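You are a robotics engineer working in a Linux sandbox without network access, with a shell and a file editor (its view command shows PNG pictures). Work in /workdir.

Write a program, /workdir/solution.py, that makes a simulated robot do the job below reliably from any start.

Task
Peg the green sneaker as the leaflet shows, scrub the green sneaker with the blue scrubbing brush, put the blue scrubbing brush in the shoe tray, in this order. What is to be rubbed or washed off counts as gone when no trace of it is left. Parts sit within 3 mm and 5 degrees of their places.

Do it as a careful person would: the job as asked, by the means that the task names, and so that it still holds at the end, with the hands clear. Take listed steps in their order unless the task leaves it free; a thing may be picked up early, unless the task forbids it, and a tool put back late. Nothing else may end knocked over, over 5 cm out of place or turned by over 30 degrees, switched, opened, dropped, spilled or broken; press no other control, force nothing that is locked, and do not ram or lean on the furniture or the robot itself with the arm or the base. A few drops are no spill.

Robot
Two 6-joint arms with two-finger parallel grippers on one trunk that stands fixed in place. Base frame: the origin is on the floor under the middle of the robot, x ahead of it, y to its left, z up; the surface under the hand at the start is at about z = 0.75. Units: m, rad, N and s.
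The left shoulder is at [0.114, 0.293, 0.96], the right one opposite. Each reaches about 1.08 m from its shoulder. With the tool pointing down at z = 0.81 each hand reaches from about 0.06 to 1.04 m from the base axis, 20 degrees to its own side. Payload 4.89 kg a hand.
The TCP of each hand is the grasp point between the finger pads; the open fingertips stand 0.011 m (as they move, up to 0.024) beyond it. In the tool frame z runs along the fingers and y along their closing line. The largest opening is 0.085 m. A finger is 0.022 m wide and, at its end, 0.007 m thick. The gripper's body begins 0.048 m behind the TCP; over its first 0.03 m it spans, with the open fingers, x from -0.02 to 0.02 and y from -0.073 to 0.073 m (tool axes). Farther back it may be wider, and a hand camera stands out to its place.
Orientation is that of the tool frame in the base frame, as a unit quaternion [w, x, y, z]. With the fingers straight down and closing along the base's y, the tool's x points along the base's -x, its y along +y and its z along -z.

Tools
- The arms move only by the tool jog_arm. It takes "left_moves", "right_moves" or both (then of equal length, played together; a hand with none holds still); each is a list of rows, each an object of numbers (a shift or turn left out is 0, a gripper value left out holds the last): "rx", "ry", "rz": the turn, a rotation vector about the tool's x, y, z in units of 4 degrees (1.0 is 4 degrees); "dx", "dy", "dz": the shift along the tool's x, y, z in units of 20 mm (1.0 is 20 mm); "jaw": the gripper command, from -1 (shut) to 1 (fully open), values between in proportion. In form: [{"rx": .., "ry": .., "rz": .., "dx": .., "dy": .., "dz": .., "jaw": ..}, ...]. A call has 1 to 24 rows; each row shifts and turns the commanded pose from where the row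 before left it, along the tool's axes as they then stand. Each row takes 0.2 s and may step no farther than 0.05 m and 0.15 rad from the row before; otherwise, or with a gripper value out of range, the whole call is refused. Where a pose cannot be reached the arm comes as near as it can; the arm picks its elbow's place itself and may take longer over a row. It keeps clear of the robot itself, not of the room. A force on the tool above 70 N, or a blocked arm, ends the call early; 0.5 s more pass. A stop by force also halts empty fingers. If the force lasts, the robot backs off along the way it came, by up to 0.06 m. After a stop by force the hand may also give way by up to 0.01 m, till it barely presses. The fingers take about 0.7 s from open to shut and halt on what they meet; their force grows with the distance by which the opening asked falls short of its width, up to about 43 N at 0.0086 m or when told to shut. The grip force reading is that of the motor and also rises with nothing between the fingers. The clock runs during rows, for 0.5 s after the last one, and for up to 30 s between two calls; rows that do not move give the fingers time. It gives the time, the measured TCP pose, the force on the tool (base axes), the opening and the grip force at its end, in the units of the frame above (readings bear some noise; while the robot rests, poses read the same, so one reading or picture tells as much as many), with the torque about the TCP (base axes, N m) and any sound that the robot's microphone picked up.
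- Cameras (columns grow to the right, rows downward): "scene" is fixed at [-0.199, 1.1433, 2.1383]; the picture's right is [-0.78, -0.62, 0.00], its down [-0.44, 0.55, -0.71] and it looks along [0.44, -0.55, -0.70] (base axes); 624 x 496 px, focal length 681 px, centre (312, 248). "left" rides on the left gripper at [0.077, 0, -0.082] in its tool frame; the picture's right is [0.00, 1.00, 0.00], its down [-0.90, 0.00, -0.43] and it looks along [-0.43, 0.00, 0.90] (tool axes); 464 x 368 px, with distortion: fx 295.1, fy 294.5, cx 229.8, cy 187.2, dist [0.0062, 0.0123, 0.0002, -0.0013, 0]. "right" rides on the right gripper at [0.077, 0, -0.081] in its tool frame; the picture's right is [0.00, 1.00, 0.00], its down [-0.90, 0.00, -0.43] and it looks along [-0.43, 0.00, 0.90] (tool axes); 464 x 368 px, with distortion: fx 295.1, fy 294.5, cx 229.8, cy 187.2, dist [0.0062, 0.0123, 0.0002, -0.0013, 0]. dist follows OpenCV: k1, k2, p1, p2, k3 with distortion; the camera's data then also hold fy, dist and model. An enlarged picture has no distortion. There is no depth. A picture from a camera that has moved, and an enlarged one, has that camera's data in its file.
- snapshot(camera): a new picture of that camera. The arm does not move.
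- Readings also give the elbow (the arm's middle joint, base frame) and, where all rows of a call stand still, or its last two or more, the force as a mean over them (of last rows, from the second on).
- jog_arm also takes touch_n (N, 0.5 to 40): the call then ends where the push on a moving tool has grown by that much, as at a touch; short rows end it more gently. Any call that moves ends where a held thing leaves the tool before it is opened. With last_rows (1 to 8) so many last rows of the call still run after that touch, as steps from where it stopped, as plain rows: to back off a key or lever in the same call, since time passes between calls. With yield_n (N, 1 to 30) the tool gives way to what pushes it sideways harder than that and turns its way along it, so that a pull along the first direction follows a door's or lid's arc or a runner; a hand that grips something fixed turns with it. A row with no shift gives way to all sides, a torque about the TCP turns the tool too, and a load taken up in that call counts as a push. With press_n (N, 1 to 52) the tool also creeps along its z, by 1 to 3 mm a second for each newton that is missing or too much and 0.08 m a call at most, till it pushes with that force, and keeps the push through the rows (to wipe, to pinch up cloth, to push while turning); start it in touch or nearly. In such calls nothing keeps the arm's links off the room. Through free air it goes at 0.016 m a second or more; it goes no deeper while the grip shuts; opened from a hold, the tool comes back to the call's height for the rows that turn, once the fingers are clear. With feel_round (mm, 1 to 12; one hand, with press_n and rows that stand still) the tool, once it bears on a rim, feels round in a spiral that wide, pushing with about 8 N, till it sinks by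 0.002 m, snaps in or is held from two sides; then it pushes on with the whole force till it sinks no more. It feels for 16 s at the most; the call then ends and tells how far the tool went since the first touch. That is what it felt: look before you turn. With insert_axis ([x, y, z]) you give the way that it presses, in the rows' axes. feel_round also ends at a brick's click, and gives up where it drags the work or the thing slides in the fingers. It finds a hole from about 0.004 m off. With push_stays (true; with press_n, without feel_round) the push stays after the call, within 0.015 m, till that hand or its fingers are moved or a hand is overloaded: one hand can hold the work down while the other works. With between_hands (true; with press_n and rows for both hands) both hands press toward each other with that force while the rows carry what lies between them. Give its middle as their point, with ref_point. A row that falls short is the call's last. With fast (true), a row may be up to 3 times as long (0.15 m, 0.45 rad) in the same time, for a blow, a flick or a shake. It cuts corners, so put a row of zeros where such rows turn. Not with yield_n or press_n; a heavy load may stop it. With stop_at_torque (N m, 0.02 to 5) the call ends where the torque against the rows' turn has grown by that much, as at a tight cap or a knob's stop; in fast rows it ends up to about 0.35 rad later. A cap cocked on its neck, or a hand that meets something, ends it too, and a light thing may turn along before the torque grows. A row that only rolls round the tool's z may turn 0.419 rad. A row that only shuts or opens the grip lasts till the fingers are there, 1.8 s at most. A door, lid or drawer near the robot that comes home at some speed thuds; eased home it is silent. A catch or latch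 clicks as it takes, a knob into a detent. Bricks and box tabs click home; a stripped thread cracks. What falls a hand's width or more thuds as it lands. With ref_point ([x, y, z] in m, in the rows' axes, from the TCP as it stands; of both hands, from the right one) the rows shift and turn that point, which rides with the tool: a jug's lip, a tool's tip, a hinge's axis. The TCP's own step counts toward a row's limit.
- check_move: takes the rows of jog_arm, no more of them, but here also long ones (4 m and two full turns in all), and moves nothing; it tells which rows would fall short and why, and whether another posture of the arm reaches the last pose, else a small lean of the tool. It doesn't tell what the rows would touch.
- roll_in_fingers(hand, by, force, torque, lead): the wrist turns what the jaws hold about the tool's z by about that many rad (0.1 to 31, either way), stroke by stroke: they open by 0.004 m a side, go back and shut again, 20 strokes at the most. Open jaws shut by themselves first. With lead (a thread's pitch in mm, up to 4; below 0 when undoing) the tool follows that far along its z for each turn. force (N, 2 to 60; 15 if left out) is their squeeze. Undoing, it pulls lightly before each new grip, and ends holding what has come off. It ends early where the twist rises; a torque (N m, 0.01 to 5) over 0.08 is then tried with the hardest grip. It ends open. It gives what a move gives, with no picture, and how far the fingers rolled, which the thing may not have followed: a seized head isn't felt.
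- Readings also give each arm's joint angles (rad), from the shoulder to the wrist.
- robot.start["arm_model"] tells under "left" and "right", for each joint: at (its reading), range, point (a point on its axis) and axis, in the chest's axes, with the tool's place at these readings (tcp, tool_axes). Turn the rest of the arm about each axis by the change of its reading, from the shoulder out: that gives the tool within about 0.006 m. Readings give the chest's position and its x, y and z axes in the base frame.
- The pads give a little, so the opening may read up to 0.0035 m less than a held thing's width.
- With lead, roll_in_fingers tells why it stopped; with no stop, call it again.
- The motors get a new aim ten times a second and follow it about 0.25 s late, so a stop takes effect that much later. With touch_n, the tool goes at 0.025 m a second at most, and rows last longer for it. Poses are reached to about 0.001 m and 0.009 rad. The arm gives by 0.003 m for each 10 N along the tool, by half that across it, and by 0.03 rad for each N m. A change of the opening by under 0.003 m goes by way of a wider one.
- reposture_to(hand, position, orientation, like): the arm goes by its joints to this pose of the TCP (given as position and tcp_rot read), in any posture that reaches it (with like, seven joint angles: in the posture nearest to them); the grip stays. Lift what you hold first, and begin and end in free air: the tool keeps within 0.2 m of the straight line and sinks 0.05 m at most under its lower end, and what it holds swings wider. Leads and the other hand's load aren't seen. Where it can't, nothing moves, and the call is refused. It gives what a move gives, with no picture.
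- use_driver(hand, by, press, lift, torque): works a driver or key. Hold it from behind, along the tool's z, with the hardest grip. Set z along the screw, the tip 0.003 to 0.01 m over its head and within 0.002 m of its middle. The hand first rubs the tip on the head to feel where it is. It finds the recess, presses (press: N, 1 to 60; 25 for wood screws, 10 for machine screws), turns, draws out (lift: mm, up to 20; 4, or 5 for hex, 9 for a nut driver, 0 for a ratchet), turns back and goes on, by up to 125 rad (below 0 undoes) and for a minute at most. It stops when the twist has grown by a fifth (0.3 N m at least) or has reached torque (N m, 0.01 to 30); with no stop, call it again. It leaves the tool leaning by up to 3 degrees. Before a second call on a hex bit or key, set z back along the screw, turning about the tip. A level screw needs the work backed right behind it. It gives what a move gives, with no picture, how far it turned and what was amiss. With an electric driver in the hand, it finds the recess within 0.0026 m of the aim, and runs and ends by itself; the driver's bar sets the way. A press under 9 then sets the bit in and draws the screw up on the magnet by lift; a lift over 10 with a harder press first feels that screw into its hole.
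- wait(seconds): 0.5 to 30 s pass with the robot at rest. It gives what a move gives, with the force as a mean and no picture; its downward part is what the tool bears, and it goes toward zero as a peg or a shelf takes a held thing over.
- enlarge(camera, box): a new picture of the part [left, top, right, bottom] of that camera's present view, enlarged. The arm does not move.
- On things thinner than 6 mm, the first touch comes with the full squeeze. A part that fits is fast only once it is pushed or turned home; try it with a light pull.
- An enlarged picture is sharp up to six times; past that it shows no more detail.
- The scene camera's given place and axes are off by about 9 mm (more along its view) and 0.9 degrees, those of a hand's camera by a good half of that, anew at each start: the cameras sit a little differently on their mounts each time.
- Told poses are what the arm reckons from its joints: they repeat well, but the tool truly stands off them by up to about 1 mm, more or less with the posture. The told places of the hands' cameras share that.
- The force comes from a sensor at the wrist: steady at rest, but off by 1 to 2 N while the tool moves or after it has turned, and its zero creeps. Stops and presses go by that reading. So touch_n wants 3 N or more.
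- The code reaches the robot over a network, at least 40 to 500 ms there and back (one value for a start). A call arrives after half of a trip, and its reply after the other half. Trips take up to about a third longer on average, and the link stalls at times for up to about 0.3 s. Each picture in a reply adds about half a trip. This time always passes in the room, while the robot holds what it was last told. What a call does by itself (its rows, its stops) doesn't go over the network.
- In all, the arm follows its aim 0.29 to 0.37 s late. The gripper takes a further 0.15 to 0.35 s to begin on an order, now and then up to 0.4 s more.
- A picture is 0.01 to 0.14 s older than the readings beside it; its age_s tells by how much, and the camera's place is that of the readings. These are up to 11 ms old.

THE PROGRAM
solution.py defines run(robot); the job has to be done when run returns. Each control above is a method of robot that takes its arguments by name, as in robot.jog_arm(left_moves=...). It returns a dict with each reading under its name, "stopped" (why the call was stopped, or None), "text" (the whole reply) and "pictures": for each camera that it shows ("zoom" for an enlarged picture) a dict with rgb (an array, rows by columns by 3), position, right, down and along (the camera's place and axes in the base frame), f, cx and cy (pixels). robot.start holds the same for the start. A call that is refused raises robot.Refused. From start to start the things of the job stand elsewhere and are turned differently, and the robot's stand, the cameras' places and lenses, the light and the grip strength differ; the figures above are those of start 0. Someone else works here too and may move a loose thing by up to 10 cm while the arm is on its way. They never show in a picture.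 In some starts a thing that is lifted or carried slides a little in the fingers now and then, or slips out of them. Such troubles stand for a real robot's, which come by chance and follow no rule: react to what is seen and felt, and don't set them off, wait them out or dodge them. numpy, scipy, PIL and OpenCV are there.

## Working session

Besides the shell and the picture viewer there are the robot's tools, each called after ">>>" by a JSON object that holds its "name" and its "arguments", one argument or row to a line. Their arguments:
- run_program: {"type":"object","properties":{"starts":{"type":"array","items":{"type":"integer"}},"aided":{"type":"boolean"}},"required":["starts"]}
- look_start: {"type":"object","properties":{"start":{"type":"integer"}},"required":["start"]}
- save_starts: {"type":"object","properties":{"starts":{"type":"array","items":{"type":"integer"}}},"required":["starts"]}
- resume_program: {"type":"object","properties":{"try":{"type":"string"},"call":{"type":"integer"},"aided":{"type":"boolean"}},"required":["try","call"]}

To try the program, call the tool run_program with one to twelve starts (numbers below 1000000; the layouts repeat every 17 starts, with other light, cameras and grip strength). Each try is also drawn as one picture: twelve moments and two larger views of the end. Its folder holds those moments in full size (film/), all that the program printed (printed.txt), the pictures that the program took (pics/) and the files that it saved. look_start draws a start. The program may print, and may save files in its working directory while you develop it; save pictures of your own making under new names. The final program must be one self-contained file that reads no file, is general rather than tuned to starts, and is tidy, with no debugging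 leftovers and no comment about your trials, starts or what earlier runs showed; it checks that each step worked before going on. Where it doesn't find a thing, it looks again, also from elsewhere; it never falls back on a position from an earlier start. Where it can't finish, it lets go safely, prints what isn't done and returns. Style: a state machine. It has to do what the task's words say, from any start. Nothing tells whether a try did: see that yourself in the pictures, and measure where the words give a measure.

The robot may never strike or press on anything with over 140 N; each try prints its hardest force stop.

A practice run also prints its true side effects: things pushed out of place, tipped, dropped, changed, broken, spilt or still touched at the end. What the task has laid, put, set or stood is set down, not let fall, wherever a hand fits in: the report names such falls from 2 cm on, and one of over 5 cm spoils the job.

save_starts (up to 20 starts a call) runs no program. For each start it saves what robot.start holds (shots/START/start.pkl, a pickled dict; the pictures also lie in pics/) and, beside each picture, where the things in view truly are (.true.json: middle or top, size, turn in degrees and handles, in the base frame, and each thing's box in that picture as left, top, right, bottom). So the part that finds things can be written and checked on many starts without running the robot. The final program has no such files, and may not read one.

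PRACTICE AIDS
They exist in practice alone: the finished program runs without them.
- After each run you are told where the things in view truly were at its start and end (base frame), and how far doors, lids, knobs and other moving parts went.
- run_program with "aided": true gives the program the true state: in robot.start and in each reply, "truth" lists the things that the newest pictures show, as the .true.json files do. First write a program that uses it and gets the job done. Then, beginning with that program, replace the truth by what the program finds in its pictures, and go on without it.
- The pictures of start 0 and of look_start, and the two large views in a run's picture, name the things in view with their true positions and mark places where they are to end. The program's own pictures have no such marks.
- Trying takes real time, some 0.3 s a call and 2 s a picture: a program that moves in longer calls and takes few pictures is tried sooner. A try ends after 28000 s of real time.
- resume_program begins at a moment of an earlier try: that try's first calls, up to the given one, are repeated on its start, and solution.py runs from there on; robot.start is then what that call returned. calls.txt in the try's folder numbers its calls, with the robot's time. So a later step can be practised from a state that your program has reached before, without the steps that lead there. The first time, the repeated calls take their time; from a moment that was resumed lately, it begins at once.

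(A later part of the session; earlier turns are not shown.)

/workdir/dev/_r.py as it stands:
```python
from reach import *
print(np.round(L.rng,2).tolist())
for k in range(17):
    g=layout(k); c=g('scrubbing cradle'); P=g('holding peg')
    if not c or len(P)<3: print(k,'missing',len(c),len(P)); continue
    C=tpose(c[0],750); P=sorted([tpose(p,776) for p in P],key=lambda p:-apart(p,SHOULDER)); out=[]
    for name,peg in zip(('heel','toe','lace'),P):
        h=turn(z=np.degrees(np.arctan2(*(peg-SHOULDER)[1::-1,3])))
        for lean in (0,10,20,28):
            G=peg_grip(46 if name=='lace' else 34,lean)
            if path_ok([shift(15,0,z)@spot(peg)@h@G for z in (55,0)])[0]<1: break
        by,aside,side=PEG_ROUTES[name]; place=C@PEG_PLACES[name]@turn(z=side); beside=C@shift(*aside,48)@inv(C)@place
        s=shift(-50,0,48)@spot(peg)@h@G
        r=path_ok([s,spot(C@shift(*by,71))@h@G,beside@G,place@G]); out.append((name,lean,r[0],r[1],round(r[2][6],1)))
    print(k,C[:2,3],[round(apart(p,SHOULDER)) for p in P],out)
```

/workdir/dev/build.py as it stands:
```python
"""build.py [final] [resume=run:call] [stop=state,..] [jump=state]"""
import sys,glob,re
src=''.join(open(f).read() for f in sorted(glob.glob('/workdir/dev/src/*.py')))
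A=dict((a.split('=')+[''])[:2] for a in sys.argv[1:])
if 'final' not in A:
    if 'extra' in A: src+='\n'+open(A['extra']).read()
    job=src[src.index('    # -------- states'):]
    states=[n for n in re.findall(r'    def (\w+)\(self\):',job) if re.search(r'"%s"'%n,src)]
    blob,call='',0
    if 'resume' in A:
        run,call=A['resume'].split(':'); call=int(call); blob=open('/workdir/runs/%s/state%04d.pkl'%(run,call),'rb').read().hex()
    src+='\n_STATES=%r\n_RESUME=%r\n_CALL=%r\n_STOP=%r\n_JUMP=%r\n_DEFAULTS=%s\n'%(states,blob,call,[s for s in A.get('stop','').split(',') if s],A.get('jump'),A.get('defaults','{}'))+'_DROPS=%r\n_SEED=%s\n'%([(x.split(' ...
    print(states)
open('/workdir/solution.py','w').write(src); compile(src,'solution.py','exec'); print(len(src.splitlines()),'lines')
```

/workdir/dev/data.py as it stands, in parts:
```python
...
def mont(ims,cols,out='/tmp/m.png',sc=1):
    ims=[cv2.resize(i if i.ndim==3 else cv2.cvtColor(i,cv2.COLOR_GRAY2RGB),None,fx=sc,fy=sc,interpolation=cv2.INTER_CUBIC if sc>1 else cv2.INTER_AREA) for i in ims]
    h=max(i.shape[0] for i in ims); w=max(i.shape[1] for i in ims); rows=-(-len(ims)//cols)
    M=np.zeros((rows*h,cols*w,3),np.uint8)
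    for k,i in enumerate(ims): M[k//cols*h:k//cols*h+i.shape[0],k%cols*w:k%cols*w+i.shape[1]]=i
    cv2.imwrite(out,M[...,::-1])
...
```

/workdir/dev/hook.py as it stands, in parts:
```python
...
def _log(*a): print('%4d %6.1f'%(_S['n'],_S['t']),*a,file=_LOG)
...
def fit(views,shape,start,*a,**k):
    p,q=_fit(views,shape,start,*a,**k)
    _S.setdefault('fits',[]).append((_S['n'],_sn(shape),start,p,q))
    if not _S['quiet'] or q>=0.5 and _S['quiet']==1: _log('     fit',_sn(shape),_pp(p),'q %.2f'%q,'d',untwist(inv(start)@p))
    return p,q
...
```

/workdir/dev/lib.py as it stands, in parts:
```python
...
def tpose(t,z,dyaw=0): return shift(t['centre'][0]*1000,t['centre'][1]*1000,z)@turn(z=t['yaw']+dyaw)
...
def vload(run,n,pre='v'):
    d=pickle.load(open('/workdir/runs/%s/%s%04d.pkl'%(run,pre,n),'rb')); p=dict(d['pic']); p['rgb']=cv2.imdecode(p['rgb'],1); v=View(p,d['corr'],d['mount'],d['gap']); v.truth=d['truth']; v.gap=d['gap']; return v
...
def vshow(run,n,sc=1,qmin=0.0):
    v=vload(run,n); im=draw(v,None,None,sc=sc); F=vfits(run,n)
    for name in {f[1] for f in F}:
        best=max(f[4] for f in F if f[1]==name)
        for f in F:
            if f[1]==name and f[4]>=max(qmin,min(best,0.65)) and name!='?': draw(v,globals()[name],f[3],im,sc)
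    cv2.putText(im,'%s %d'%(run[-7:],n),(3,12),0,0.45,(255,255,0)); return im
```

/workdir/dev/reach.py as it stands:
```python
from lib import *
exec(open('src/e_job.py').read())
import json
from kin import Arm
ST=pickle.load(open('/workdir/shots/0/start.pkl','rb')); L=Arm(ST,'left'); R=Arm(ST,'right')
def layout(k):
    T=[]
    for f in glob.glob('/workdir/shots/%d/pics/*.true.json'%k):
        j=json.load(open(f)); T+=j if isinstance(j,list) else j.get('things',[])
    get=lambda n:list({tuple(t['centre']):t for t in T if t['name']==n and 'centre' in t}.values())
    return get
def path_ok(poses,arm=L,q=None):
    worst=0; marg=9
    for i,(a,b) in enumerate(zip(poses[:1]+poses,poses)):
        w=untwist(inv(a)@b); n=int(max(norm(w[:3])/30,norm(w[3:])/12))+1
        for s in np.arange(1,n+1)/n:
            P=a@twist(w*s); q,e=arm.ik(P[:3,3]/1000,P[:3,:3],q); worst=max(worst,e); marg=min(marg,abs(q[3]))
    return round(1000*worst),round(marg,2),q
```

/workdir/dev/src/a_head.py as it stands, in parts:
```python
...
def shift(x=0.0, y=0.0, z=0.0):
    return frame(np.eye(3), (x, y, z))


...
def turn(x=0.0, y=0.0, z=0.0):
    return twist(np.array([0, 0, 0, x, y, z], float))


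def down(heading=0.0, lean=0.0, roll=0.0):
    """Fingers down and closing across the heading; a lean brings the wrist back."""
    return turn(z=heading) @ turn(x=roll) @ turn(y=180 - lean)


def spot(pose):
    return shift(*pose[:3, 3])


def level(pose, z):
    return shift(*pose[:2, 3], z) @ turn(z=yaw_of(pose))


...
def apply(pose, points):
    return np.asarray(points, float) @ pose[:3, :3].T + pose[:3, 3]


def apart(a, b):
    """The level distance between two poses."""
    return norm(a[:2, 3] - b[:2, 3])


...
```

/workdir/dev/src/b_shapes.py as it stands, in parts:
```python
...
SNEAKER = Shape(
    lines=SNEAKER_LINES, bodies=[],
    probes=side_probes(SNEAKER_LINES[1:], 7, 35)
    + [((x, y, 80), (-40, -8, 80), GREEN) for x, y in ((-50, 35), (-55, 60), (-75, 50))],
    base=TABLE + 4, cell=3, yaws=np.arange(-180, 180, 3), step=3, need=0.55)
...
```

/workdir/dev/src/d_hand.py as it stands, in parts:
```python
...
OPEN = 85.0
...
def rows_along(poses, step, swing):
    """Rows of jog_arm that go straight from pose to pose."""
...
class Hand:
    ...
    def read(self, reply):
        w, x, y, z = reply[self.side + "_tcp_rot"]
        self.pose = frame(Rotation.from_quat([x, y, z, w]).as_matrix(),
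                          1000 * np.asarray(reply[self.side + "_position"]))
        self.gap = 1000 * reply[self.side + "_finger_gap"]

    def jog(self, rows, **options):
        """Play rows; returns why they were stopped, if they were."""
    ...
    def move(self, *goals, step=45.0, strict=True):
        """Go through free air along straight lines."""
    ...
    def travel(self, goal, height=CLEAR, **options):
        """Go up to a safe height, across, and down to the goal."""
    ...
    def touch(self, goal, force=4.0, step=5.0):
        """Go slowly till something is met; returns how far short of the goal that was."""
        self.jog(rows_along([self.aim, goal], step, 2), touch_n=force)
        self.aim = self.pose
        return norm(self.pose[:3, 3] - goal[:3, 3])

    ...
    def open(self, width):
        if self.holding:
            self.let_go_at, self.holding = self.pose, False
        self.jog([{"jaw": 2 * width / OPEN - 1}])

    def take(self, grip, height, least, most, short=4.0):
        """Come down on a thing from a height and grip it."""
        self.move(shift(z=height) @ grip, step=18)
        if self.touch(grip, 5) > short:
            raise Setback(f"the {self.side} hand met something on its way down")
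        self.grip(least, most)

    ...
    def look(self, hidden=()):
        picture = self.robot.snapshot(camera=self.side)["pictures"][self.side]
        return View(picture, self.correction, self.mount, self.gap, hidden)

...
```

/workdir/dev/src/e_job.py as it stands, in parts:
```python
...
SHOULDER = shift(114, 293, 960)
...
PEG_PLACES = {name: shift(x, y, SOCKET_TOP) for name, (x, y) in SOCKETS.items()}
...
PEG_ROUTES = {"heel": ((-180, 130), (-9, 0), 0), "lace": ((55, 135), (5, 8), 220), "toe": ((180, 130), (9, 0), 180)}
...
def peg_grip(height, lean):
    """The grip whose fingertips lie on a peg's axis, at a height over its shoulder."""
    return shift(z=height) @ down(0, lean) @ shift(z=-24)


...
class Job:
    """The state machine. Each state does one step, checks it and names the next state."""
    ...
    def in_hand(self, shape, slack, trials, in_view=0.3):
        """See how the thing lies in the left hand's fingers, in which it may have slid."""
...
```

View /tmp/m.png

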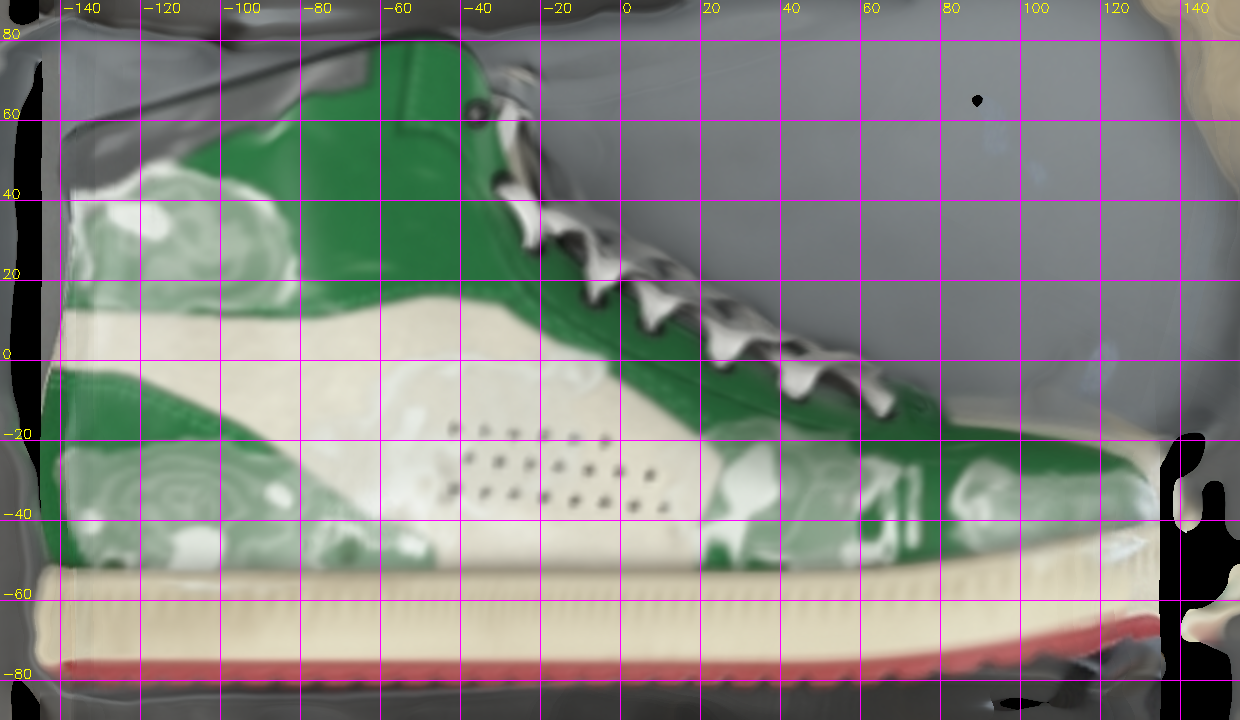

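```bash
cd /workdir/dev && mkdir -p x && cat > x/cap.py <<'E'
def _ts(self):
    hand=self.left; hand.open(OPEN); S=self.sneaker
    for x,y,z,h,r in ((80,-46,64,-4,3),(70,-44,62,-4,2),(60,-42,62,-4,2),(60,-42,62,-10,2),(60,-42,62,0,0),(50,-41,62,-6,2),(70,-44,62,0,0),(88,-46,61,0,0)):
        G=shift(x,y,z)@turn(x=r)@down(h)
        hand.travel(shift(z=100)@level(S,754)@G,880)
        S,q=fit([hand.look()],SNEAKER,S,reach=12)
        S=level(S,754); _log('TRY',x,y,z,h,r)
        try: hand.take(S@G,65,55,84,short=8)
        except Setback as e: _log('fail',e); hand.move(shift(z=70)@hand.aim); continue
        a=hand.aim; hand.robot.wait(seconds=0.5)
        b=shift(z=14)@a; hand.move(b,step=8,strict=False); r0=hand.robot.wait(seconds=1); _log('W',r0['left_contact_force'],r0['left_moment'],r0['left_finger_gap'])
        for k in (5,8,11):
            hand.jog(rows_along([hand.aim,b@turn(y=-k)],10,1.5)); hand.aim=b@turn(y=-k); r0=hand.robot.wait(seconds=0.5); _log('T',k,r0['left_contact_force'],r0['left_moment'],r0['left_finger_gap'],r0['left_grip_force'])
        hand.move(shift(z=2)@a@turn(y=-9),step=5,strict=False); hand.open(OPEN); hand.move(shift(z=70)@hand.aim)
    return 'done'
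Job.take_sneaker=_ts
E
./py <<'E'
print(apply(down()@turn(y=-10),[(100,0,0)]))
E
python build.py resume=024_start43:75 extra=x/cap.py
```

```text
[[-98.48   0.   -17.36]]
['survey', 'check_bars', 'take_bar', 'set_bar', 'retrieve_bar', 'check_sneaker', 'take_sneaker', 'lay_sneaker', 'check_pegs', 'take_peg', 'set_peg', 'retrieve_peg', 'stand_peg', 'take_brush', 'hand_over', 'scrub', 'inspect', 'stow']
1239 lines
```

>>> {"name": "resume_program", "arguments": {
  "try": "024_start43",
  "call": 75,
  "aided": true
}}

```text
start 43: the program ran to its end; ended at 389 s after 149 calls; force stops 0; side effects: none; picture: runs/026_start43/film.png
truly, at the start (base frame, m): scrubbing cradle middle [0.551, 0.167, 0.779], turned -90.0 degrees; rest bar middle [0.727, 0.246, 0.763], turned -176.0 degrees; rest bar middle [0.795, 0.27, 0.763], turned 1.0 degrees; holding peg middle [0.847, 0.336, 0.802], turned -89.0 degrees; holding peg middle [0.847, 0.271, 0.802], turned -89.0 degrees; holding peg middle [0.848, 0.206, 0.802], turned -89.0 degrees; green sneaker middle [0.593, 0.52, 0.804], turned -1.0 degrees; blue scrubbing brush middle [0.539, -0.353, 0.765], turned -111.0 degrees; soap pump middle [0.649, -0.448, 0.912], slid to -0.0 (shut 0.0, open 0.01); pump top middle [0.648, -0.444, 0.823], turned -90.0 degrees; red water dipper middle [0.564, -0.599, 0.812], turned -113.0 degrees; soap pump bottle middle [0.648, -0.444, 0.813], turned -90.0 degrees; white spray cap middle [0.739, -0.482, 0.867], turned -102.0 degrees; white cleaner spray button middle [0.742, -0.439, 0.856], slid to -0.0 (shut 0.0, open 0.004); clear spray cap middle [0.742, -0.439, 0.848], turned -90.0 degrees; waterproofing spray can middle [0.739, -0.482, 0.805], turned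 -102.0 degrees
truly, at the end (base frame, m): scrubbing cradle middle [0.551, 0.167, 0.779], turned -90.0 degrees; rest bar middle [0.551, 0.115, 0.763], turned -90.0 degrees; rest bar middle [0.551, 0.266, 0.763], turned 90.0 degrees; holding peg middle [0.847, 0.335, 0.802], turned -89.0 degrees; holding peg middle [0.848, 0.27, 0.802], turned -89.0 degrees; holding peg middle [0.848, 0.206, 0.802], turned -89.0 degrees; green sneaker middle [0.578, 0.571, 0.804], turned -26.0 degrees; blue scrubbing brush middle [0.539, -0.353, 0.765], turned -111.0 degrees; shoe tray middle [0.577, 0.567, 0.756], turned -96.0 degrees; soap pump middle [0.649, -0.448, 0.912], slid to -0.0 (shut 0.0, open 0.01); new stud middle [0.581, 0.697, 0.776], turned -97.0 degrees; pump top middle [0.648, -0.444, 0.823], turned -90.0 degrees; new stud middle [0.529, 0.703, 0.776], turned -95.0 degrees; beige rag middle [0.843, 0.639, 0.763], its own corners [[0.85, 0.666, 0.753], [0.979, 0.649, 0.758], [0.801, 0.499, 0.76], [0.739, 0.72, 0.753]], 61% lying open; stud block middle [0.558, 0.727, 0.759], turned -96.0 degrees; peg board middle [0.796, 0.27, 0.763], turned -89.0 degrees
truly, parts that move: soap pump slides from 0 (shut) to 10 (open) mm: -0 at the start, -0 to -0 on the way, -0 at the end; white cleaner spray button slides from 0 (shut) to 4 (open) mm: -0 at the start, -0 to -0 on the way, -0 at the end
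```

```bash
cd /workdir/dev && grep -E "TRY| W | T |fail|-1.0 \[|touch_n|fit SN" ../runs/026_start43/log.txt | sed 's/  */ /g; s/, /,/g' | cut -c1-140
```

```text
 78 141.8 fit SNEAKER (592.3 519.8 754.4 | yaw -1.5 tilt 0.1) q 0.85 d [-0.1 0.5 -0.1 -0. 0. -0.2]
 78 141.8 TRY 80 -46 64 -4 3
 80 147.6 jog l 14 {'touch_n': 5} [670.7 471.3 818.8] F [-0.2,0.3,0.0] M [-0.05,-0.02,-0.01] gap 0.0851 0.0 
 81 150.1 jog l 1 -1.0 [671.1 470.9 819.8] F [-0.5,-0.7,3.1] M [0.06,0.02,-0.01] gap 0.071 20.6 
 84 154.8 W [-0.3,-0.2,-4.7] [-0.02,-0.42,-0.01] 0.0699
 86 158.0 T 5 [0.1,-1.0,-1.2] [0.25,0.17,0.14] 0.0696 17.7
 88 161.0 T 8 [-0.4,-0.9,-0.9] [0.24,0.15,0.15] 0.0696 16.9
 90 163.8 T 11 [0.4,-1.3,-0.8] [0.31,0.17,0.13] 0.0692 16.4
 95 170.3 fit SNEAKER (591.7 526.6 753.9 | yaw -6.2 tilt 0.0) q 0.85 d [-0.8 6.8 -0.1 -0. 0. -4.7]
 95 170.3 TRY 70 -44 62 -4 2
 97 176.4 jog l 14 {'touch_n': 5} [656.4 474.9 818.3] F [0.1,-0.5,0.9] M [-0.01,0.02,-0.01] gap 0.0851 0.6 row 14 (left touch 
 98 178.8 jog l 1 -1.0 [657.7 475.2 822.1] F [3.2,-1.7,7.4] M [0.32,0.1,-0.01] gap 0.071 21.4 
 101 183.6 W [-0.6,-0.1,-4.5] [-0.06,-0.41,-0.02] 0.0707
 103 186.8 T 5 [-0.1,-0.5,-1.1] [0.31,0.16,0.05] 0.0707 20.0
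 105 189.8 T 8 [0.2,-0.7,-0.6] [0.29,0.11,0.06] 0.0707 19.8
 107 192.8 T 11 [-0.1,-0.9,-0.6] [0.28,0.25,0.15] 0.0703 19.3
 114 202.1 fit SNEAKER (591.3 533.7 753.9 | yaw -11.4 tilt 0.0) q 0.85 d [-1.2 7. -0.1 -0. 0. -5.2]
 114 202.1 TRY 60 -42 62 -4 2
 116 207.9 jog l 13 {'touch_n': 5} [642.4 480.5 821.3] F [-0.5,-0.9,0.1] M [0.03,-0.08,0.02] gap 0.0851 0.2 row 13 (left touch 
 117 210.3 jog l 1 -1.0 [641.5 479.7 823.8] F [-0.3,-2.6,4.1] M [0.0,-0.01,0.02] gap 0.074 21.3 
 120 215.7 W [-0.3,0.0,-3.3] [0.12,-0.11,0.03] 0.0722
 122 218.8 T 5 [0.1,-0.4,-2.1] [0.18,0.09,0.08] 0.071 21.0
 124 221.9 T 8 [-0.4,-0.5,-2.0] [0.27,0.1,0.09] 0.0707 20.1
 126 224.7 T 11 [-0.5,-1.4,-1.1] [0.24,0.1,0.18] 0.0707 19.4
 133 233.8 fit SNEAKER (589.6 539.9 753.9 | yaw -13.9 tilt 0.0) q 0.87 d [-2.8 5.8 -0.1 -0. 0. -2.5]
 133 233.8 TRY 60 -42 62 -10 2
 135 239.5 jog l 13 {'touch_n': 5} [637.4 484.1 822.1] F [0.0,-0.9,0.0] M [0.02,-0.02,0.02] gap 0.0851 0.1 row 13 (left touch 
 136 241.9 jog l 1 -1.0 [637.9 483.8 824.9] F [-0.3,-3.3,3.7] M [0.04,0.12,0.24] gap 0.0736 21.2 
 139 246.8 W [-0.5,-0.4,-4.9] [-0.03,-0.34,0.0] 0.0725
 141 250.0 T 5 [-1.3,0.0,-1.9] [0.28,0.01,0.11] 0.0725 18.9
 143 253.0 T 8 [0.2,-1.8,-1.2] [0.32,-0.01,0.13] 0.0722 18.2
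 145 256.7 T 11 [-1.2,-1.3,-1.0] [0.24,0.07,0.3] 0.0718 20.8
 152 266.4 fit SNEAKER (592.5 547.5 754.1 | yaw -18.1 tilt 0.0) q 0.87 d [ 0.9 8.1 0.1 -0. 0. -4.2]
 152 266.4 TRY 60 -42 62 0 0
 154 272.3 jog l 14 {'touch_n': 5} [637. 488.9 821. ] F [-0.5,-0.4,1.4] M [0.01,-0.02,-0.03] gap 0.0851 0.1 row 14 (left touch 
 155 274.6 jog l 1 -1.0 [637.7 488.6 824.5] F [0.3,-0.8,7.1] M [0.11,-0.04,-0.03] gap 0.0744 20.9 
 158 279.9 W [-0.2,-0.5,-3.9] [-0.02,-0.31,-0.02] 0.0718
 160 283.1 T 5 [-0.2,-1.3,-1.0] [0.37,0.17,0.13] 0.0707 20.3
 162 286.1 T 8 [-1.0,-0.7,-0.7] [0.34,0.14,0.14] 0.0703 19.9
 164 288.9 T 11 [-0.6,-1.6,0.0] [0.34,0.17,0.23] 0.0703 19.0
 171 298.5 fit SNEAKER (586.2 551.5 754.0 | yaw -18.4 tilt 0.0) q 0.82 d [-7.2 1.8 -0. -0. 0. -0.3]
 171 298.5 TRY 50 -41 62 -6 2
 173 304.2 jog l 13 {'touch_n': 5} [621. 496.4 821.5] F [-0.7,-0.1,1.0] M [-0.06,-0.03,-0.01] gap 0.0851 0.0 row 13 (left touch 
 174 306.5 jog l 1 -1.0 [620.2 495.8 823.5] F [-0.2,-2.6,5.0] M [-0.02,0.08,0.02] gap 0.0777 21.9 
 177 311.2 W [-0.2,0.0,-4.6] [-0.09,-0.26,0.01] 0.0777
 179 314.4 T 5 [-0.1,-0.1,-3.8] [0.02,-0.09,0.01] 0.0773 21.3
 181 317.4 T 8 [0.1,-1.5,-1.1] [0.25,0.03,0.15] 0.0773 20.2
 183 320.2 T 11 [-0.8,-2.5,-1.0] [0.28,-0.02,0.24] 0.0762 18.8
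 188 326.9 fit SNEAKER (586.8 557.2 753.9 | yaw -20.5 tilt 0.0) q 0.86 d [-1.3 5.6 -0.1 -0. -0. -2.1]
 188 326.9 TRY 70 -44 62 0 0
 190 332.8 jog l 13 {'touch_n': 5} [637.4 490.8 818.2] F [-1.3,-0.2,0.6] M [-0.04,-0.17,-0.02] gap 0.0851 0.0 row 13 (left touch 
 191 335.0 jog l 1 -1.0 [638. 492.4 822.6] F [0.2,0.3,7.5] M [0.47,0.07,-0.03] gap 0.0707 21.0 
 194 339.7 W [-0.7,-0.3,-4.7] [-0.1,-0.42,-0.04] 0.0703
 196 342.9 T 5 [-0.6,-0.7,0.2] [0.39,0.1,0.15] 0.0703 20.3
 198 345.9 T 8 [-1.8,-1.7,0.0] [0.52,0.1,0.4] 0.0703 20.2
 200 348.7 T 11 [-1.6,-2.7,0.8] [0.55,0.12,0.48] 0.0699 19.3
 207 358.0 fit SNEAKER (582.9 562.2 753.9 | yaw -24.2 tilt 0.0) q 0.75 d [-5.4 3.3 -0.1 -0. -0. -3.7]
 207 358.0 TRY 88 -46 61 0 0
 209 363.9 jog l 13 {'touch_n': 5} [644.8 484.7 815. ] F [-0.2,-0.1,-0.6] M [-0.01,-0.04,0.0] gap 0.0851 0.1 
 210 366.3 jog l 1 -1.0 [645.3 484.6 817.2] F [1.3,-0.5,4.1] M [0.24,0.0,0.02] gap 0.0707 20.4 
 213 371.7 W [-0.6,0.6,-3.8] [-0.06,-0.4,-0.05] 0.0677
 215 374.9 T 5 [0.4,-2.4,-0.3] [0.5,-0.06,0.11] 0.0673 18.3
 217 377.9 T 8 [0.1,-1.7,-0.3] [0.4,-0.03,0.17] 0.067 16.8
 219 380.9 T 11 [-0.3,-1.8,0.4] [0.43,0.08,0.3] 0.0659 20.2
```

```bash
cd /workdir/dev && cat > x/cap.py <<'E'
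def _ts(self):
    hand=self.left; hand.open(OPEN); S=self.sneaker
    for short in (4.5,2.5):
      for x,y,z,h,r,w in ((80,-46,64,-4,3,71),(70,-44,64,-4,2,71),(70,-44,64,0,0,71),(60,-42,66,-8,2,74),(50,-41,66,-6,2,77.7),(50,-41,66,-10,0,77.7),(44,-40,66,-8,2,80)):
        G=shift(x,y,z)@turn(x=r)@down(h)
        hand.travel(shift(z=100)@level(S,754)@G,880)
        S,q=fit([hand.look()],SNEAKER,S,reach=12)
        S=level(S,754); _log('TRY',x,y,z,h,r,short)
        hand.move(shift(z=50)@S@G,step=18)
        if hand.touch(S@G,5)>8: _log('fail'); hand.move(shift(z=70)@hand.aim); continue
        hand.jog([{'jaw':2*(w-short)/85-1}]); a=hand.aim; self.grip=inv(S)@a
        hand.move(shift(z=35)@a,step=12,strict=False); r0=hand.robot.wait(seconds=3); _log('W',r0['left_contact_force'],r0['left_moment'],r0['left_finger_gap'],r0['left_grip_force'])
        try: self.in_hand(SNEAKER, (1.5, 3, 6, 4, 8, 4), ((0,), (0, 8, 16)), 0.07)
        except Setback as e: _log('fail',e)
        hand.touch(a,6); hand.open(OPEN); hand.move(shift(z=70)@hand.aim)
    return 'done'
Job.take_sneaker=_ts
E
python build.py resume=024_start43:75 extra=x/cap.py >/dev/null
```

```text
(no output)
```

>>> {"name": "resume_program", "arguments": {
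  "try": "024_start43",
  "call": 75,
  "aided": true
}}

```text
start 43: the program ran to its end; ended at 443 s after 167 calls; force stops 0; side effects: green sneaker is still touched; picture: runs/027_start43/film.png
truly, at the start (base frame, m): scrubbing cradle middle [0.551, 0.167, 0.779], turned -90.0 degrees; rest bar middle [0.727, 0.246, 0.763], turned -176.0 degrees; rest bar middle [0.795, 0.27, 0.763], turned 1.0 degrees; holding peg middle [0.847, 0.336, 0.802], turned -89.0 degrees; holding peg middle [0.847, 0.271, 0.802], turned -89.0 degrees; holding peg middle [0.848, 0.206, 0.802], turned -89.0 degrees; green sneaker middle [0.593, 0.52, 0.804], turned -1.0 degrees; blue scrubbing brush middle [0.539, -0.353, 0.765], turned -111.0 degrees; soap pump middle [0.649, -0.448, 0.912], slid to -0.0 (shut 0.0, open 0.01); pump top middle [0.648, -0.444, 0.823], turned -90.0 degrees; red water dipper middle [0.564, -0.599, 0.812], turned -113.0 degrees; soap pump bottle middle [0.648, -0.444, 0.813], turned -90.0 degrees; white spray cap middle [0.739, -0.482, 0.867], turned -102.0 degrees; white cleaner spray button middle [0.742, -0.439, 0.856], slid to -0.0 (shut 0.0, open 0.004); clear spray cap middle [0.742, -0.439, 0.848], turned -90.0 degrees; waterproofing spray can middle [0.739, -0.482, 0.805], turned -102.0 degrees
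truly, at the end (base frame, m): scrubbing cradle middle [0.551, 0.167, 0.779], turned -90.0 degrees; rest bar middle [0.551, 0.115, 0.763], turned -90.0 degrees; rest bar middle [0.551, 0.266, 0.763], turned 90.0 degrees; holding peg middle [0.847, 0.335, 0.802], turned -89.0 degrees; holding peg middle [0.848, 0.27, 0.802], turned -89.0 degrees; holding peg middle [0.848, 0.206, 0.802], turned -89.0 degrees; green sneaker middle [0.59, 0.56, 0.804], turned 3.0 degrees; blue scrubbing brush middle [0.539, -0.353, 0.765], turned -111.0 degrees; shoe tray middle [0.549, 0.545, 0.756], turned -89.0 degrees; new stud middle [0.582, 0.676, 0.776], turned -89.0 degrees; new stud middle [0.528, 0.675, 0.776], turned -89.0 degrees; stud block middle [0.554, 0.703, 0.759], turned -89.0 degrees; beige rag middle [0.843, 0.639, 0.762], its own corners [[0.85, 0.666, 0.753], [0.979, 0.649, 0.758], [0.799, 0.499, 0.755], [0.738, 0.721, 0.753]], 62% lying open; soap pump middle [0.649, -0.448, 0.912], slid to -0.0 (shut 0.0, open 0.01); pump top middle [0.648, -0.444, 0.823], turned -90.0 degrees; peg board middle [0.796, 0.27, 0.763], turned -89.0 degrees
truly, parts that move: soap pump slides from 0 (shut) to 10 (open) mm: -0 at the start, -0 to -0 on the way, -0 at the end; white cleaner spray button slides from 0 (shut) to 4 (open) mm: -0 at the start, -0 to -0 on the way, -0 at the end
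take_sneaker: stopped in row 3 (left hand): the held thing left the tool; the commanded pose is now the measured one
take_sneaker: stopped in row 3 (left hand): the held thing left the tool; the commanded pose is now the measured one
take_sneaker: stopped in row 3 (left hand): the held thing left the tool; the commanded pose is now the measured one
Not done: take_sneaker
```

```bash
cd /workdir/dev && grep -E "TRY| W |fail|in_hand|jog l 1  0\.[4-8]" ../runs/027_start43/log.txt | sed 's/  */ /g; s/, /,/g' | cut -c1-140
```

```text
 78 141.8 TRY 80 -46 64 -4 3 4.5
 81 149.5 jog l 1 0.5647058823529412 [671.2 471. 819.5] F [1.7,-0.6,3.7] M [0.35,0.09,-0.05] gap 0.071 11.6 
 83 155.8 W [-0.7,-0.2,-3.6] [0.02,-0.1,-0.01] 0.0681 4.2
 84 155.8 in_hand SNEAKER (605.5 518.0 768.8 | yaw -1.0 tilt 10.5) q 0.85 of 6 slid [ 13.6 -0.6 -19.5 -1.8 -10.3 -0.1]
 89 163.0 TRY 70 -44 64 -4 2 4.5
 92 171.2 jog l 1 0.5647058823529412 [661.6 476.3 823. ] F [1.9,-0.9,7.9] M [0.16,0.2,-0.03] gap 0.071 12.7 
 94 176.7 W [0.4,-0.2,-2.7] [0.11,0.05,0.03] 0.0699 10.5
 95 176.7 in_hand SNEAKER (604.7 521.2 771.8 | yaw 0.8 tilt 10.8) q 0.82 of 6 slid [ 13.3 -0.1 -16.8 -2.6 -10.5 2. ]
 100 184.2 TRY 70 -44 64 0 0 4.5
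 103 191.5 jog l 1 0.5647058823529412 [658.1 478.3 819.7] F [0.1,-1.0,4.2] M [0.09,0.05,0.05] gap 0.077 19.9 
 105 197.3 W [-0.5,0.0,-4.5] [-0.06,-0.39,-0.01] 0.077 20.4
 106 197.3 in_hand SNEAKER (591.4 527.9 785.1 | yaw -3.2 tilt 1.2) q 0.90 of 3 slid [-0.2 0.8 -3.3 -1.3 -0.1 0.5]
 111 205.1 TRY 60 -42 66 -8 2 4.5
 114 213.1 jog l 1 0.6352941176470588 [647.3 481.9 824.3] F [-0.2,-1.8,6.4] M [-0.2,0.19,0.01] gap 0.0733 12.5 
 116 219.2 W [0.3,0.2,-4.1] [0.05,-0.01,0.03] 0.0722 8.4
 117 219.2 in_hand SNEAKER (602.6 528.5 773.1 | yaw -3.3 tilt 10.7) q 0.83 of 6 slid [ 13.7 -0.1 -15.8 -3.9 -10.2 -0.3]
 122 226.7 TRY 50 -41 66 -6 2 4.5
 125 234.2 jog l 1 0.7223529411764706 [635.4 489.7 824.1] F [0.0,-2.4,4.8] M [-0.12,0.14,0.02] gap 0.0773 12.4 
 127 239.7 W [0.7,-0.1,-5.2] [-0.02,-0.12,0.0] 0.077 11.6
 128 239.7 in_hand SNEAKER (589.0 534.3 783.9 | yaw -3.9 tilt 2.2) q 0.87 of 3 slid [ 0.2 0.6 -4.7 -2. 0. 0.3]
 133 247.5 TRY 50 -41 66 -10 0 4.5
 135 251.3 fail
 138 253.9 TRY 44 -40 66 -8 2 4.5
 140 257.6 fail
 143 260.2 TRY 80 -46 64 -4 3 2.5
 146 267.9 jog l 1 0.611764705882353 [664.9 488.6 820.5] F [-0.4,0.2,4.6] M [-0.05,0.1,-0.01] gap 0.071 5.4 
 155 279.9 TRY 80 -46 64 -4 3 4.5
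 158 287.0 jog l 1 0.5647058823529412 [669.8 491.4 820.2] F [1.7,1.0,4.5] M [0.16,0.0,0.02] gap 0.0707 11.7 
 160 293.1 W [0.3,-0.6,-2.6] [0.08,0.07,0.04] 0.0677 2.7
 161 293.1 in_hand SNEAKER (589.9 539.0 770.0 | yaw -2.7 tilt 3.4) q 0.76 of 3 slid [ 0.2 -0. -18.8 -1.6 -2.8 -1.3]
 166 300.6 TRY 70 -44 64 -4 2 4.5
 169 308.3 jog l 1 0.5647058823529412 [659.9 495.7 822.2] F [2.5,-1.0,8.0] M [0.26,0.33,0.01] gap 0.071 12.6 
 171 314.5 W [0.2,-0.4,-3.9] [0.15,-0.03,0.05] 0.0703 12.6
 172 314.5 in_hand SNEAKER (589.9 541.0 772.5 | yaw 1.5 tilt 3.3) q 0.79 of 3 slid [ 0.1 -0. -15.8 -1.7 -2.8 2.5]
 177 322.1 TRY 70 -44 64 0 0 4.5
 180 329.4 jog l 1 0.5647058823529412 [655.8 497.8 820.6] F [0.7,-0.7,4.1] M [0.06,0.06,0.04] gap 0.0762 19.7 
 182 335.5 W [0.0,0.2,-2.6] [0.18,-0.05,-0.07] 0.0696 10.0
 183 335.5 in_hand SNEAKER (599.8 543.9 772.1 | yaw 3.5 tilt 12.0) q 0.84 of 6 slid [ 12.8 -1.1 -17.2 -0.4 -12.1 6.2]
 188 343.1 TRY 60 -42 66 -8 2 4.5
 191 351.1 jog l 1 0.6352941176470588 [640.9 500.5 824.8] F [-0.4,-2.1,5.0] M [-0.23,0.01,0.03] gap 0.0733 11.9 
 193 357.3 W [0.0,0.0,-2.8] [0.13,-0.06,0.01] 0.0725 7.8
 194 357.3 in_hand SNEAKER (597.1 546.1 774.3 | yaw -2.1 tilt 11.2) q 0.83 of 6 slid [ 13.6 -0.3 -15.6 -4. -10.6 0.5]
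 199 364.9 TRY 50 -41 66 -6 2 4.5
 202 372.2 jog l 1 0.7223529411764706 [631.1 508.6 824.3] F [-1.4,-0.5,4.1] M [-0.04,-0.02,0.01] gap 0.0773 12.9 
 204 378.4 W [-0.7,-0.6,-5.4] [0.05,-0.31,-0.01] 0.0762 10.0
 205 378.4 in_hand SNEAKER (596.8 551.3 775.9 | yaw -2.5 tilt 11.8) q 0.82 of 6 slid [ 14. 0. -13.2 -2.8 -11.3 -0.3]
 210 386.2 TRY 50 -41 66 -10 0 4.5
 213 394.1 jog l 1 0.7223529411764706 [629.6 511.9 824. ] F [-0.5,-3.4,4.2] M [0.09,0.05,0.03] gap 0.077 10.6 
 215 399.6 W [-0.3,-0.6,-3.7] [0.12,-0.1,0.02] 0.0762 8.9
 216 399.6 in_hand SNEAKER (593.2 553.3 775.1 | yaw 1.0 tilt 11.6) q 0.81 of 6 slid [ 13.5 -1.4 -13.7 -4. -10.7 1. ]
 221 407.3 TRY 44 -40 66 -8 2 4.5
 223 411.0 fail
 226 413.8 TRY 80 -46 64 -4 3 2.5
 229 421.7 jog l 1 0.611764705882353 [659.6 514.5 820.5] F [1.6,0.0,4.0] M [0.15,0.09,-0.05] gap 0.0707 5.7 
 238 433.8 TRY 80 -46 64 -4 3 4.5
 241 440.8 jog l 1 0.5647058823529412 [662.6 517.6 820. ] F [-0.5,-0.5,4.1] M [-0.01,0.09,0.0] gap 0.0707 11.9 
```

```bash
cd /workdir/dev && for r in ../runs/0[12]*; do s=${r##*start}; g=$(grep -h "jog l 1 *-1.0" $r/log.txt 2>/dev/null | awk '{print $NF}' | sort -n | tail -1); [ -n "$g" ] && echo "$s $g"; done | sort -n -u | tr '\n' ';'; echo; ./py <<'E'
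exec(open('src/e_job.py').read())
G0=shift(70,-44,66)@turn(x=2)@down(-4)
for run,n,G in (('027_start43',84,shift(80,-46,65)@turn(x=3)@down(-4)),('027_start43',95,G0),('027_start43',161,shift(80,-46,65)@turn(x=3)@down(-4)),('027_start43',172,G0),('027_start43',106,shift(70,-44,66)@down()),('024_start43',85,shift(80,-46,64)@turn(x=3)@down(-4)),('024_start28',85,shift(80,-46,64)@turn(x=3)@down(-4))):
    v=vload(run,n); t=[x for x in v.truth if 'sneaker' in x['name']][0]; t0=time.process_time()
    out=[]
    for pitch in (0,-7,-14,-21,-28):
        for sink in (3,10):
            p,q=fit([v],SNEAKER,v.tool@turn(y=pitch)@inv(G)@shift(0,0,-sink),(1.5,3,4,4,8,4),5.0,0.07)
            out.append('%.2f/%.0f/%.0f'%(q,np.degrees(np.arcsin(p[2,0])),(p@shift(z=50))[2,3]))
    print(n,'true z',t['centre'][2],' '.join(out),'%.1fs'%(time.process_time()-t0))
mont([vshow('027_start43',n) for n in (95,161,172,106)],2)
E
```

```text
28 29.3;34 39.8;35 29.3;36 37.6;37 38.4;38 28.6;43 22.5;45 42.9;53 40.1;
84 true z 0.819 0.44/-1/828 0.72/2/822 0.84/8/819 0.82/8/819 0.87/13/818 0.80/13/817 0.39/25/805 0.30/18/800 0.38/33/797 0.29/24/793 0.2s
95 true z 0.821 0.31/1/835 0.75/3/823 0.80/9/822 0.79/8/821 0.84/13/821 0.75/13/820 0.52/19/815 0.29/29/803 0.26/33/802 0.23/24/799 0.2s
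161 true z 0.82 0.44/-0/829 0.58/-1/825 0.84/9/819 0.82/9/819 0.84/13/818 0.84/13/817 0.53/20/813 0.34/19/800 0.31/25/799 0.32/26/793 0.2s
172 true z 0.821 0.31/1/834 0.77/3/823 0.82/9/822 0.82/8/821 0.77/13/820 0.68/13/819 0.29/26/809 0.29/30/802 0.25/34/801 0.20/24/798 0.2s
106 true z 0.836 0.90/-0/835 0.90/-1/834 0.61/5/831 0.20/7/818 0.22/21/817 0.17/13/811 0.19/20/810 0.15/18/804 0.14/25/804 0.14/25/798 0.3s
85 true z 0.841 0.22/1/875 0.07/1/868 0.25/7/865 0.43/10/857 0.34/16/854 0.80/15/841 0.73/21/842 0.74/20/840 0.68/26/840 0.54/25/836 0.2s
85 true z 0.872 0.83/1/873 0.83/0/873 0.83/5/872 0.46/14/861 0.43/20/857 0.42/10/852 0.34/19/849 0.34/16/843 0.31/28/840 0.30/27/834 0.2s
```

View /tmp/m.png

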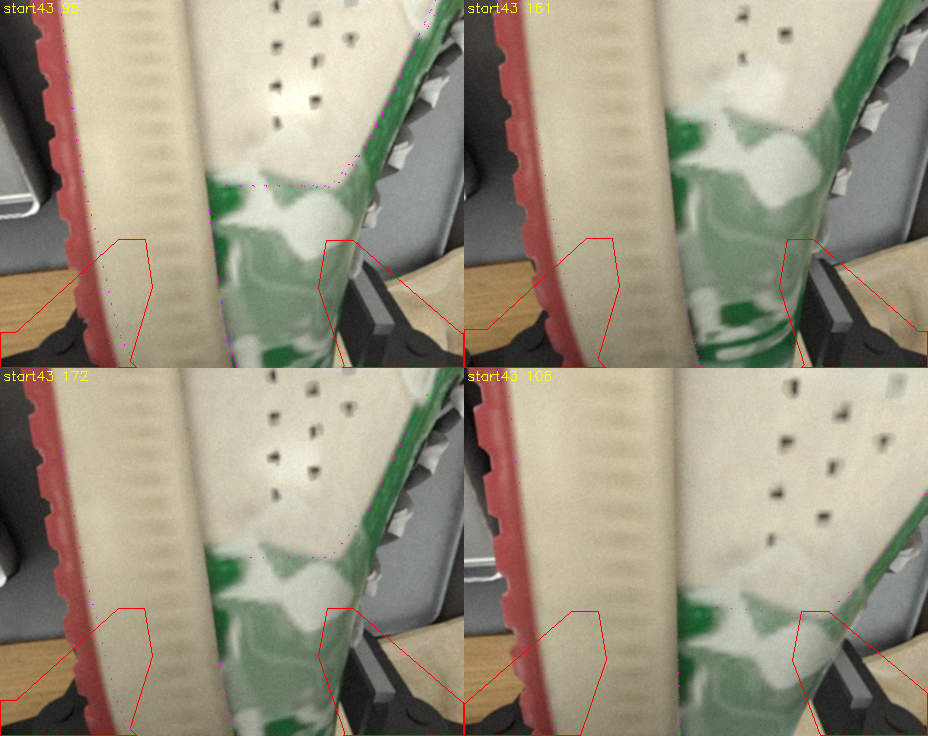

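```bash
cd /workdir/dev && python _r.py; cat kin.py | head -40
```

```text
[[-2.97, 2.97], [-1.66, 1.95], [0.0, 0.0], [0.03, 2.86], [-1.15, 4.76], [-2.97, 2.97], [-3.05, 3.05]]
0 [615. 115.] [798, 784, 774] [('heel', 0, 0, np.float64(0.87), np.float64(-1.6)), ('toe', 0, 0, np.float64(0.84), np.float64(2.1)), ('lace', 0, 0, np.float64(1.08), np.float64(2.5))]
1 [597. 117.] [785, 776, 773] [('heel', 0, 0, np.float64(0.94), np.float64(-1.6)), ('toe', 0, 0, np.float64(0.93), np.float64(2.1)), ('lace', 0, 0, np.float64(1.09), np.float64(2.6))]
2 [656. -26.] [872, 853, 838] [('heel', 20, 0, np.float64(0.88), np.float64(-1.5)), ('toe', 20, 0, np.float64(0.45), np.float64(2.3)), ('lace', 10, 0, np.float64(0.77), np.float64(2.7))]
3 [660. 119.] [834, 826, 823] [('heel', 10, 0, np.float64(0.95), np.float64(-1.6)), ('toe', 10, 0, np.float64(0.89), np.float64(2.2)), ('lace', 0, 0, np.float64(0.83), np.float64(2.5))]
4 [565.  15.] [761, 742, 729] [('heel', 0, 0, np.float64(0.98), np.float64(-1.4)), ('toe', 0, 0, np.float64(0.68), np.float64(2.3)), ('lace', 0, 0, np.float64(1.09), np.float64(2.7))]
5 [565.  15.] [769, 748, 731] [('heel', 0, 0, np.float64(0.94), np.float64(-1.4)), ('toe', 0, 0, np.float64(0.68), np.float64(2.3)), ('lace', 0, 0, np.float64(1.09), np.float64(2.7))]
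6 [615. -35.] [819, 795, 775] [('heel', 10, 0, np.float64(0.91), np.float64(-1.4)), ('toe', 0, 223, np.float64(0.03), np.float64(2.3)), ('lace', 0, 0, np.float64(0.7), np.float64(2.7))]
7 [615.  65.] [801, 787, 779] [('heel', 0, 0, np.float64(0.81), np.float64(-1.5)), ('toe', 0, 0, np.float64(0.64), np.float64(2.2)), ('lace', 0, 0, np.float64(1.02), np.float64(2.6))]
8 [615.  65.] [796, 783, 775] [('heel', 0, 0, np.float64(0.84), np.float64(-1.5)), ('toe', 0, 0, np.float64(0.64), np.float64(2.2)), ('lace', 0, 0, np.float64(1.02), np.float64(2.6))]
9 [551. 167.] [739, 734, 733] [('heel', 0, 0, np.float64(1.19), np.float64(-1.7)), ('toe', 0, 0, np.float64(1.24), np.float64(2.1)), ('lace', 0, 0, np.float64(1.25), np.float64(2.5))]
10 [665.  15.] [855, 839, 829] [('heel', 20, 0, np.float64(1.01), np.float64(-1.5)), ('toe', 10, 0, np.float64(0.38), np.float64(2.3)), ('lace', 10, 0, np.float64(0.87), np.float64(2.7))]
11 [588.  75.] [781, 771, 767] [('heel', 0, 0, np.float64(0.92), np.float64(-1.5)), ('toe', 0, 0, np.float64(0.83), np.float64(2.2)), ('lace', 0, 0, np.float64(1.08), np.float64(2.6))]
12 [557. 119.] [736, 727, 723] [('heel', 0, 0, np.float64(1.17), np.float64(-1.5)), ('toe', 0, 0, np.float64(1.09), np.float64(2.2)), ('lace', 0, 0, np.float64(1.3), np.float64(2.6))]
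13 [615.  15.] [803, 789, 780] [('heel', 10, 0, np.float64(1.02), np.float64(-1.5)), ('toe', 0, 0, np.float64(0.31), np.float64(2.2)), ('lace', 0, 0, np.float64(0.88), np.float64(2.7))]
14 [592.  16.] [782, 766, 754] [('heel', 0, 0, np.float64(0.87), np.float64(-1.4)), ('toe', 0, 0, np.float64(0.52), np.float64(2.3)), ('lace', 0, 0, np.float64(0.99), np.float64(2.7))]
15 [665. 165.] [826, 824, 822] [('heel', 0, 0, np.float64(0.87), np.float64(-1.6)), ('toe', 10, 0, np.float64(1.0), np.float64(2.1)), ('lace', 0, 0, np.float64(0.82), np.float64(2.5))]
16 [614. 117.] [769, 761, 757] [('heel', 0, 0, np.float64(1.02), np.float64(-1.6)), ('toe', 0, 0, np.float64(0.85), np.float64(2.1)), ('lace', 0, 0, np.float64(1.15), np.float64(2.5))]
import numpy as np, pickle
from scipy.spatial.transform import Rotation as Rot
from xlib import down
class Arm:
    def __init__(s,start,h):
        m=start['arm_model'][h]; s.at=np.array(m['at']); s.rng=np.array(m['range']); s.pt=np.array(m['point'])+start['chest position']; s.ax=np.array(m['axis'])
        s.tcp=np.array(m['tcp'])+start['chest position']; s.R=np.array(m['tool_axes']).T; s.J=[0,1,3,4,5,6]
    def fk(s,q):
        R=np.eye(3); t=np.zeros(3); P=[];A=[]
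        for j in s.J:
            P.append(R@s.pt[j]+t); A.append(R@s.ax[j])
            Rj=Rot.from_rotvec(s.ax[j]*(q[j]-s.at[j])).as_matrix()
            t=R@(s.pt[j]-Rj@s.pt[j])+t; R=R@Rj
        return R@s.tcp+t,R@s.R,np.array(P),np.array(A)
    def ik(s,p,R,q=None,it=60):
        q=s.at.copy() if q is None else q.copy()
        for i in range(it):
            pp,RR,P,A=s.fk(q); e=np.r_[p-pp,0.3*Rot.from_matrix(R@RR.T).as_rotvec()]
            if np.linalg.norm(e)<1e-4: break
            J=np.r_[np.cross(A,pp-P).T,0.3*A.T]
            dq=J.T@np.linalg.solve(J@J.T+1e-4*np.eye(6),e); dq*=min(1,0.3/np.abs(dq).max())
            q[s.J]+=dq; q=np.clip(q,s.rng[:,0],s.rng[:,1])
        return q,np.linalg.norm(e)
if __name__=='__main__':
    st=pickle.load(open('/workdir/shots/0/start.pkl','rb'))
    np.set_printoptions(precision=2,suppress=True,linewidth=150)
    L=Arm(st,'left')
    for p in [(0.937,0.005,0.83),(0.937,0.005,0.90),(0.885,0.07,0.77),(0.885,0.07,0.85),(0.937,0.285,0.9),(0.61,-0.2,0.9),(0.63,-0.2,0.98),(0.71,-0.04,0.98)]:
        for pitch in (0,10,20,30):
            az=np.degrees(np.arctan2(p[1]-0.42,p[0]-0.06))
            q,e=L.ik(np.array(p),down(0,pitch)); q2,e2=L.ik(np.array(p),down(az,pitch)); print(p,pitch,q,round(e,4),'| radial',q2[3].round(2),round(e2,4))
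```

```bash
cd /workdir/dev && cat > _r2.py <<'E'
from reach import *
print(np.round(L.ax,2).tolist())
for k in range(17):
    g=layout(k); c=g('scrubbing cradle'); P=g('holding peg')
    C=tpose(c[0],750); P=sorted([tpose(p,776) for p in P],key=lambda p:-apart(p,SHOULDER)); out=[]
    for name,peg in zip(('heel','toe','lace'),P):
      if name=='heel': continue
      out.append(name)
      h=turn(z=np.degrees(np.arctan2(*(peg-SHOULDER)[1::-1,3])))
      for lean in (0,10,20,28):
        G=peg_grip(46 if name=='lace' else 34,lean)
        a=path_ok([shift(15,0,z)@spot(peg)@h@G for z in (55,0)])
        by,aside,side=PEG_ROUTES[name]; place=C@PEG_PLACES[name]@turn(z=side); beside=C@shift(*aside,48)@inv(C)@place
        s=shift(-50,0,48)@spot(peg)@h@G
        r=path_ok([s,spot(C@shift(*by,71))@h@G,beside@G,place@G,shift(z=75)@place@G]); out.append('%.2f/%.2f'%(a[1],r[1]))
    print(k,C[:2,3],*out)
E
python _r2.py
```

```text
[[0.0, 0.0, -1.0], [-0.39, 0.92, 0.0], [0.0, 0.0, 0.0], [-0.39, 0.92, 0.0], [0.39, -0.92, 0.0], [0.92, 0.39, -0.0], [0.0, 0.0, 1.0]]
0 [615. 115.] toe 0.59/0.84 0.92/1.07 1.14/1.22 1.28/1.10 lace 0.71/1.08 1.00/1.29 1.21/1.14 1.35/0.97
1 [597. 117.] toe 0.65/0.93 0.96/1.14 1.17/1.28 1.31/1.16 lace 0.72/1.09 1.01/1.30 1.22/1.21 1.35/1.05
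2 [656. -26.] toe 0.03/0.03 0.03/0.03 0.66/0.45 0.87/0.03 lace 0.03/0.45 0.43/0.77 0.80/0.43 0.98/0.03
3 [660. 119.] toe 0.03/0.60 0.65/0.89 0.94/1.09 1.10/0.98 lace 0.20/0.83 0.72/1.09 0.99/0.96 1.15/0.76
4 [565.  15.] toe 0.79/0.68 1.05/0.95 1.26/0.99 1.39/0.82 lace 0.89/1.09 1.14/1.25 1.33/1.07 1.46/0.88
5 [565.  15.] toe 0.76/0.68 1.03/0.95 1.24/0.99 1.37/0.82 lace 0.89/1.09 1.14/1.25 1.33/1.07 1.46/0.88
6 [615. -35.] toe 0.25/0.03 0.74/0.45 1.00/0.54 1.15/0.03 lace 0.55/0.70 0.89/0.93 1.12/0.66 1.26/0.27
7 [615.  65.] toe 0.50/0.64 0.86/0.92 1.09/1.05 1.24/0.90 lace 0.62/1.02 0.94/1.21 1.16/1.02 1.30/0.82
8 [615.  65.] toe 0.55/0.64 0.89/0.92 1.12/1.05 1.26/0.90 lace 0.66/1.02 0.96/1.21 1.18/1.02 1.32/0.82
9 [551. 167.] toe 1.01/1.24 1.23/1.40 1.41/1.53 1.53/1.43 lace 0.94/1.25 1.18/1.44 1.37/1.46 1.49/1.33
10 [665.  15.] toe 0.03/0.03 0.43/0.38 0.79/0.63 0.98/0.34 lace 0.03/0.60 0.58/0.87 0.89/0.59 1.06/0.03
11 [588.  75.] toe 0.63/0.83 0.94/1.06 1.16/1.16 1.30/1.03 lace 0.71/1.08 1.00/1.29 1.21/1.15 1.35/0.97
12 [557. 119.] toe 0.95/1.09 1.19/1.27 1.37/1.35 1.50/1.23 lace 1.01/1.30 1.23/1.48 1.41/1.35 1.54/1.20
13 [615.  15.] toe 0.41/0.31 0.81/0.73 1.05/0.84 1.20/0.63 lace 0.56/0.88 0.89/1.08 1.12/0.86 1.27/0.62
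14 [592.  16.] toe 0.63/0.52 0.94/0.84 1.16/0.92 1.30/0.73 lace 0.75/0.99 1.03/1.17 1.24/0.97 1.37/0.75
15 [665. 165.] toe 0.03/0.75 0.65/1.00 0.94/1.20 1.10/1.13 lace 0.16/0.82 0.71/1.08 0.98/1.05 1.14/0.87
16 [614. 117.] toe 0.76/0.85 1.03/1.08 1.24/1.23 1.37/1.11 lace 0.82/1.15 1.08/1.32 1.28/1.15 1.41/0.98
```

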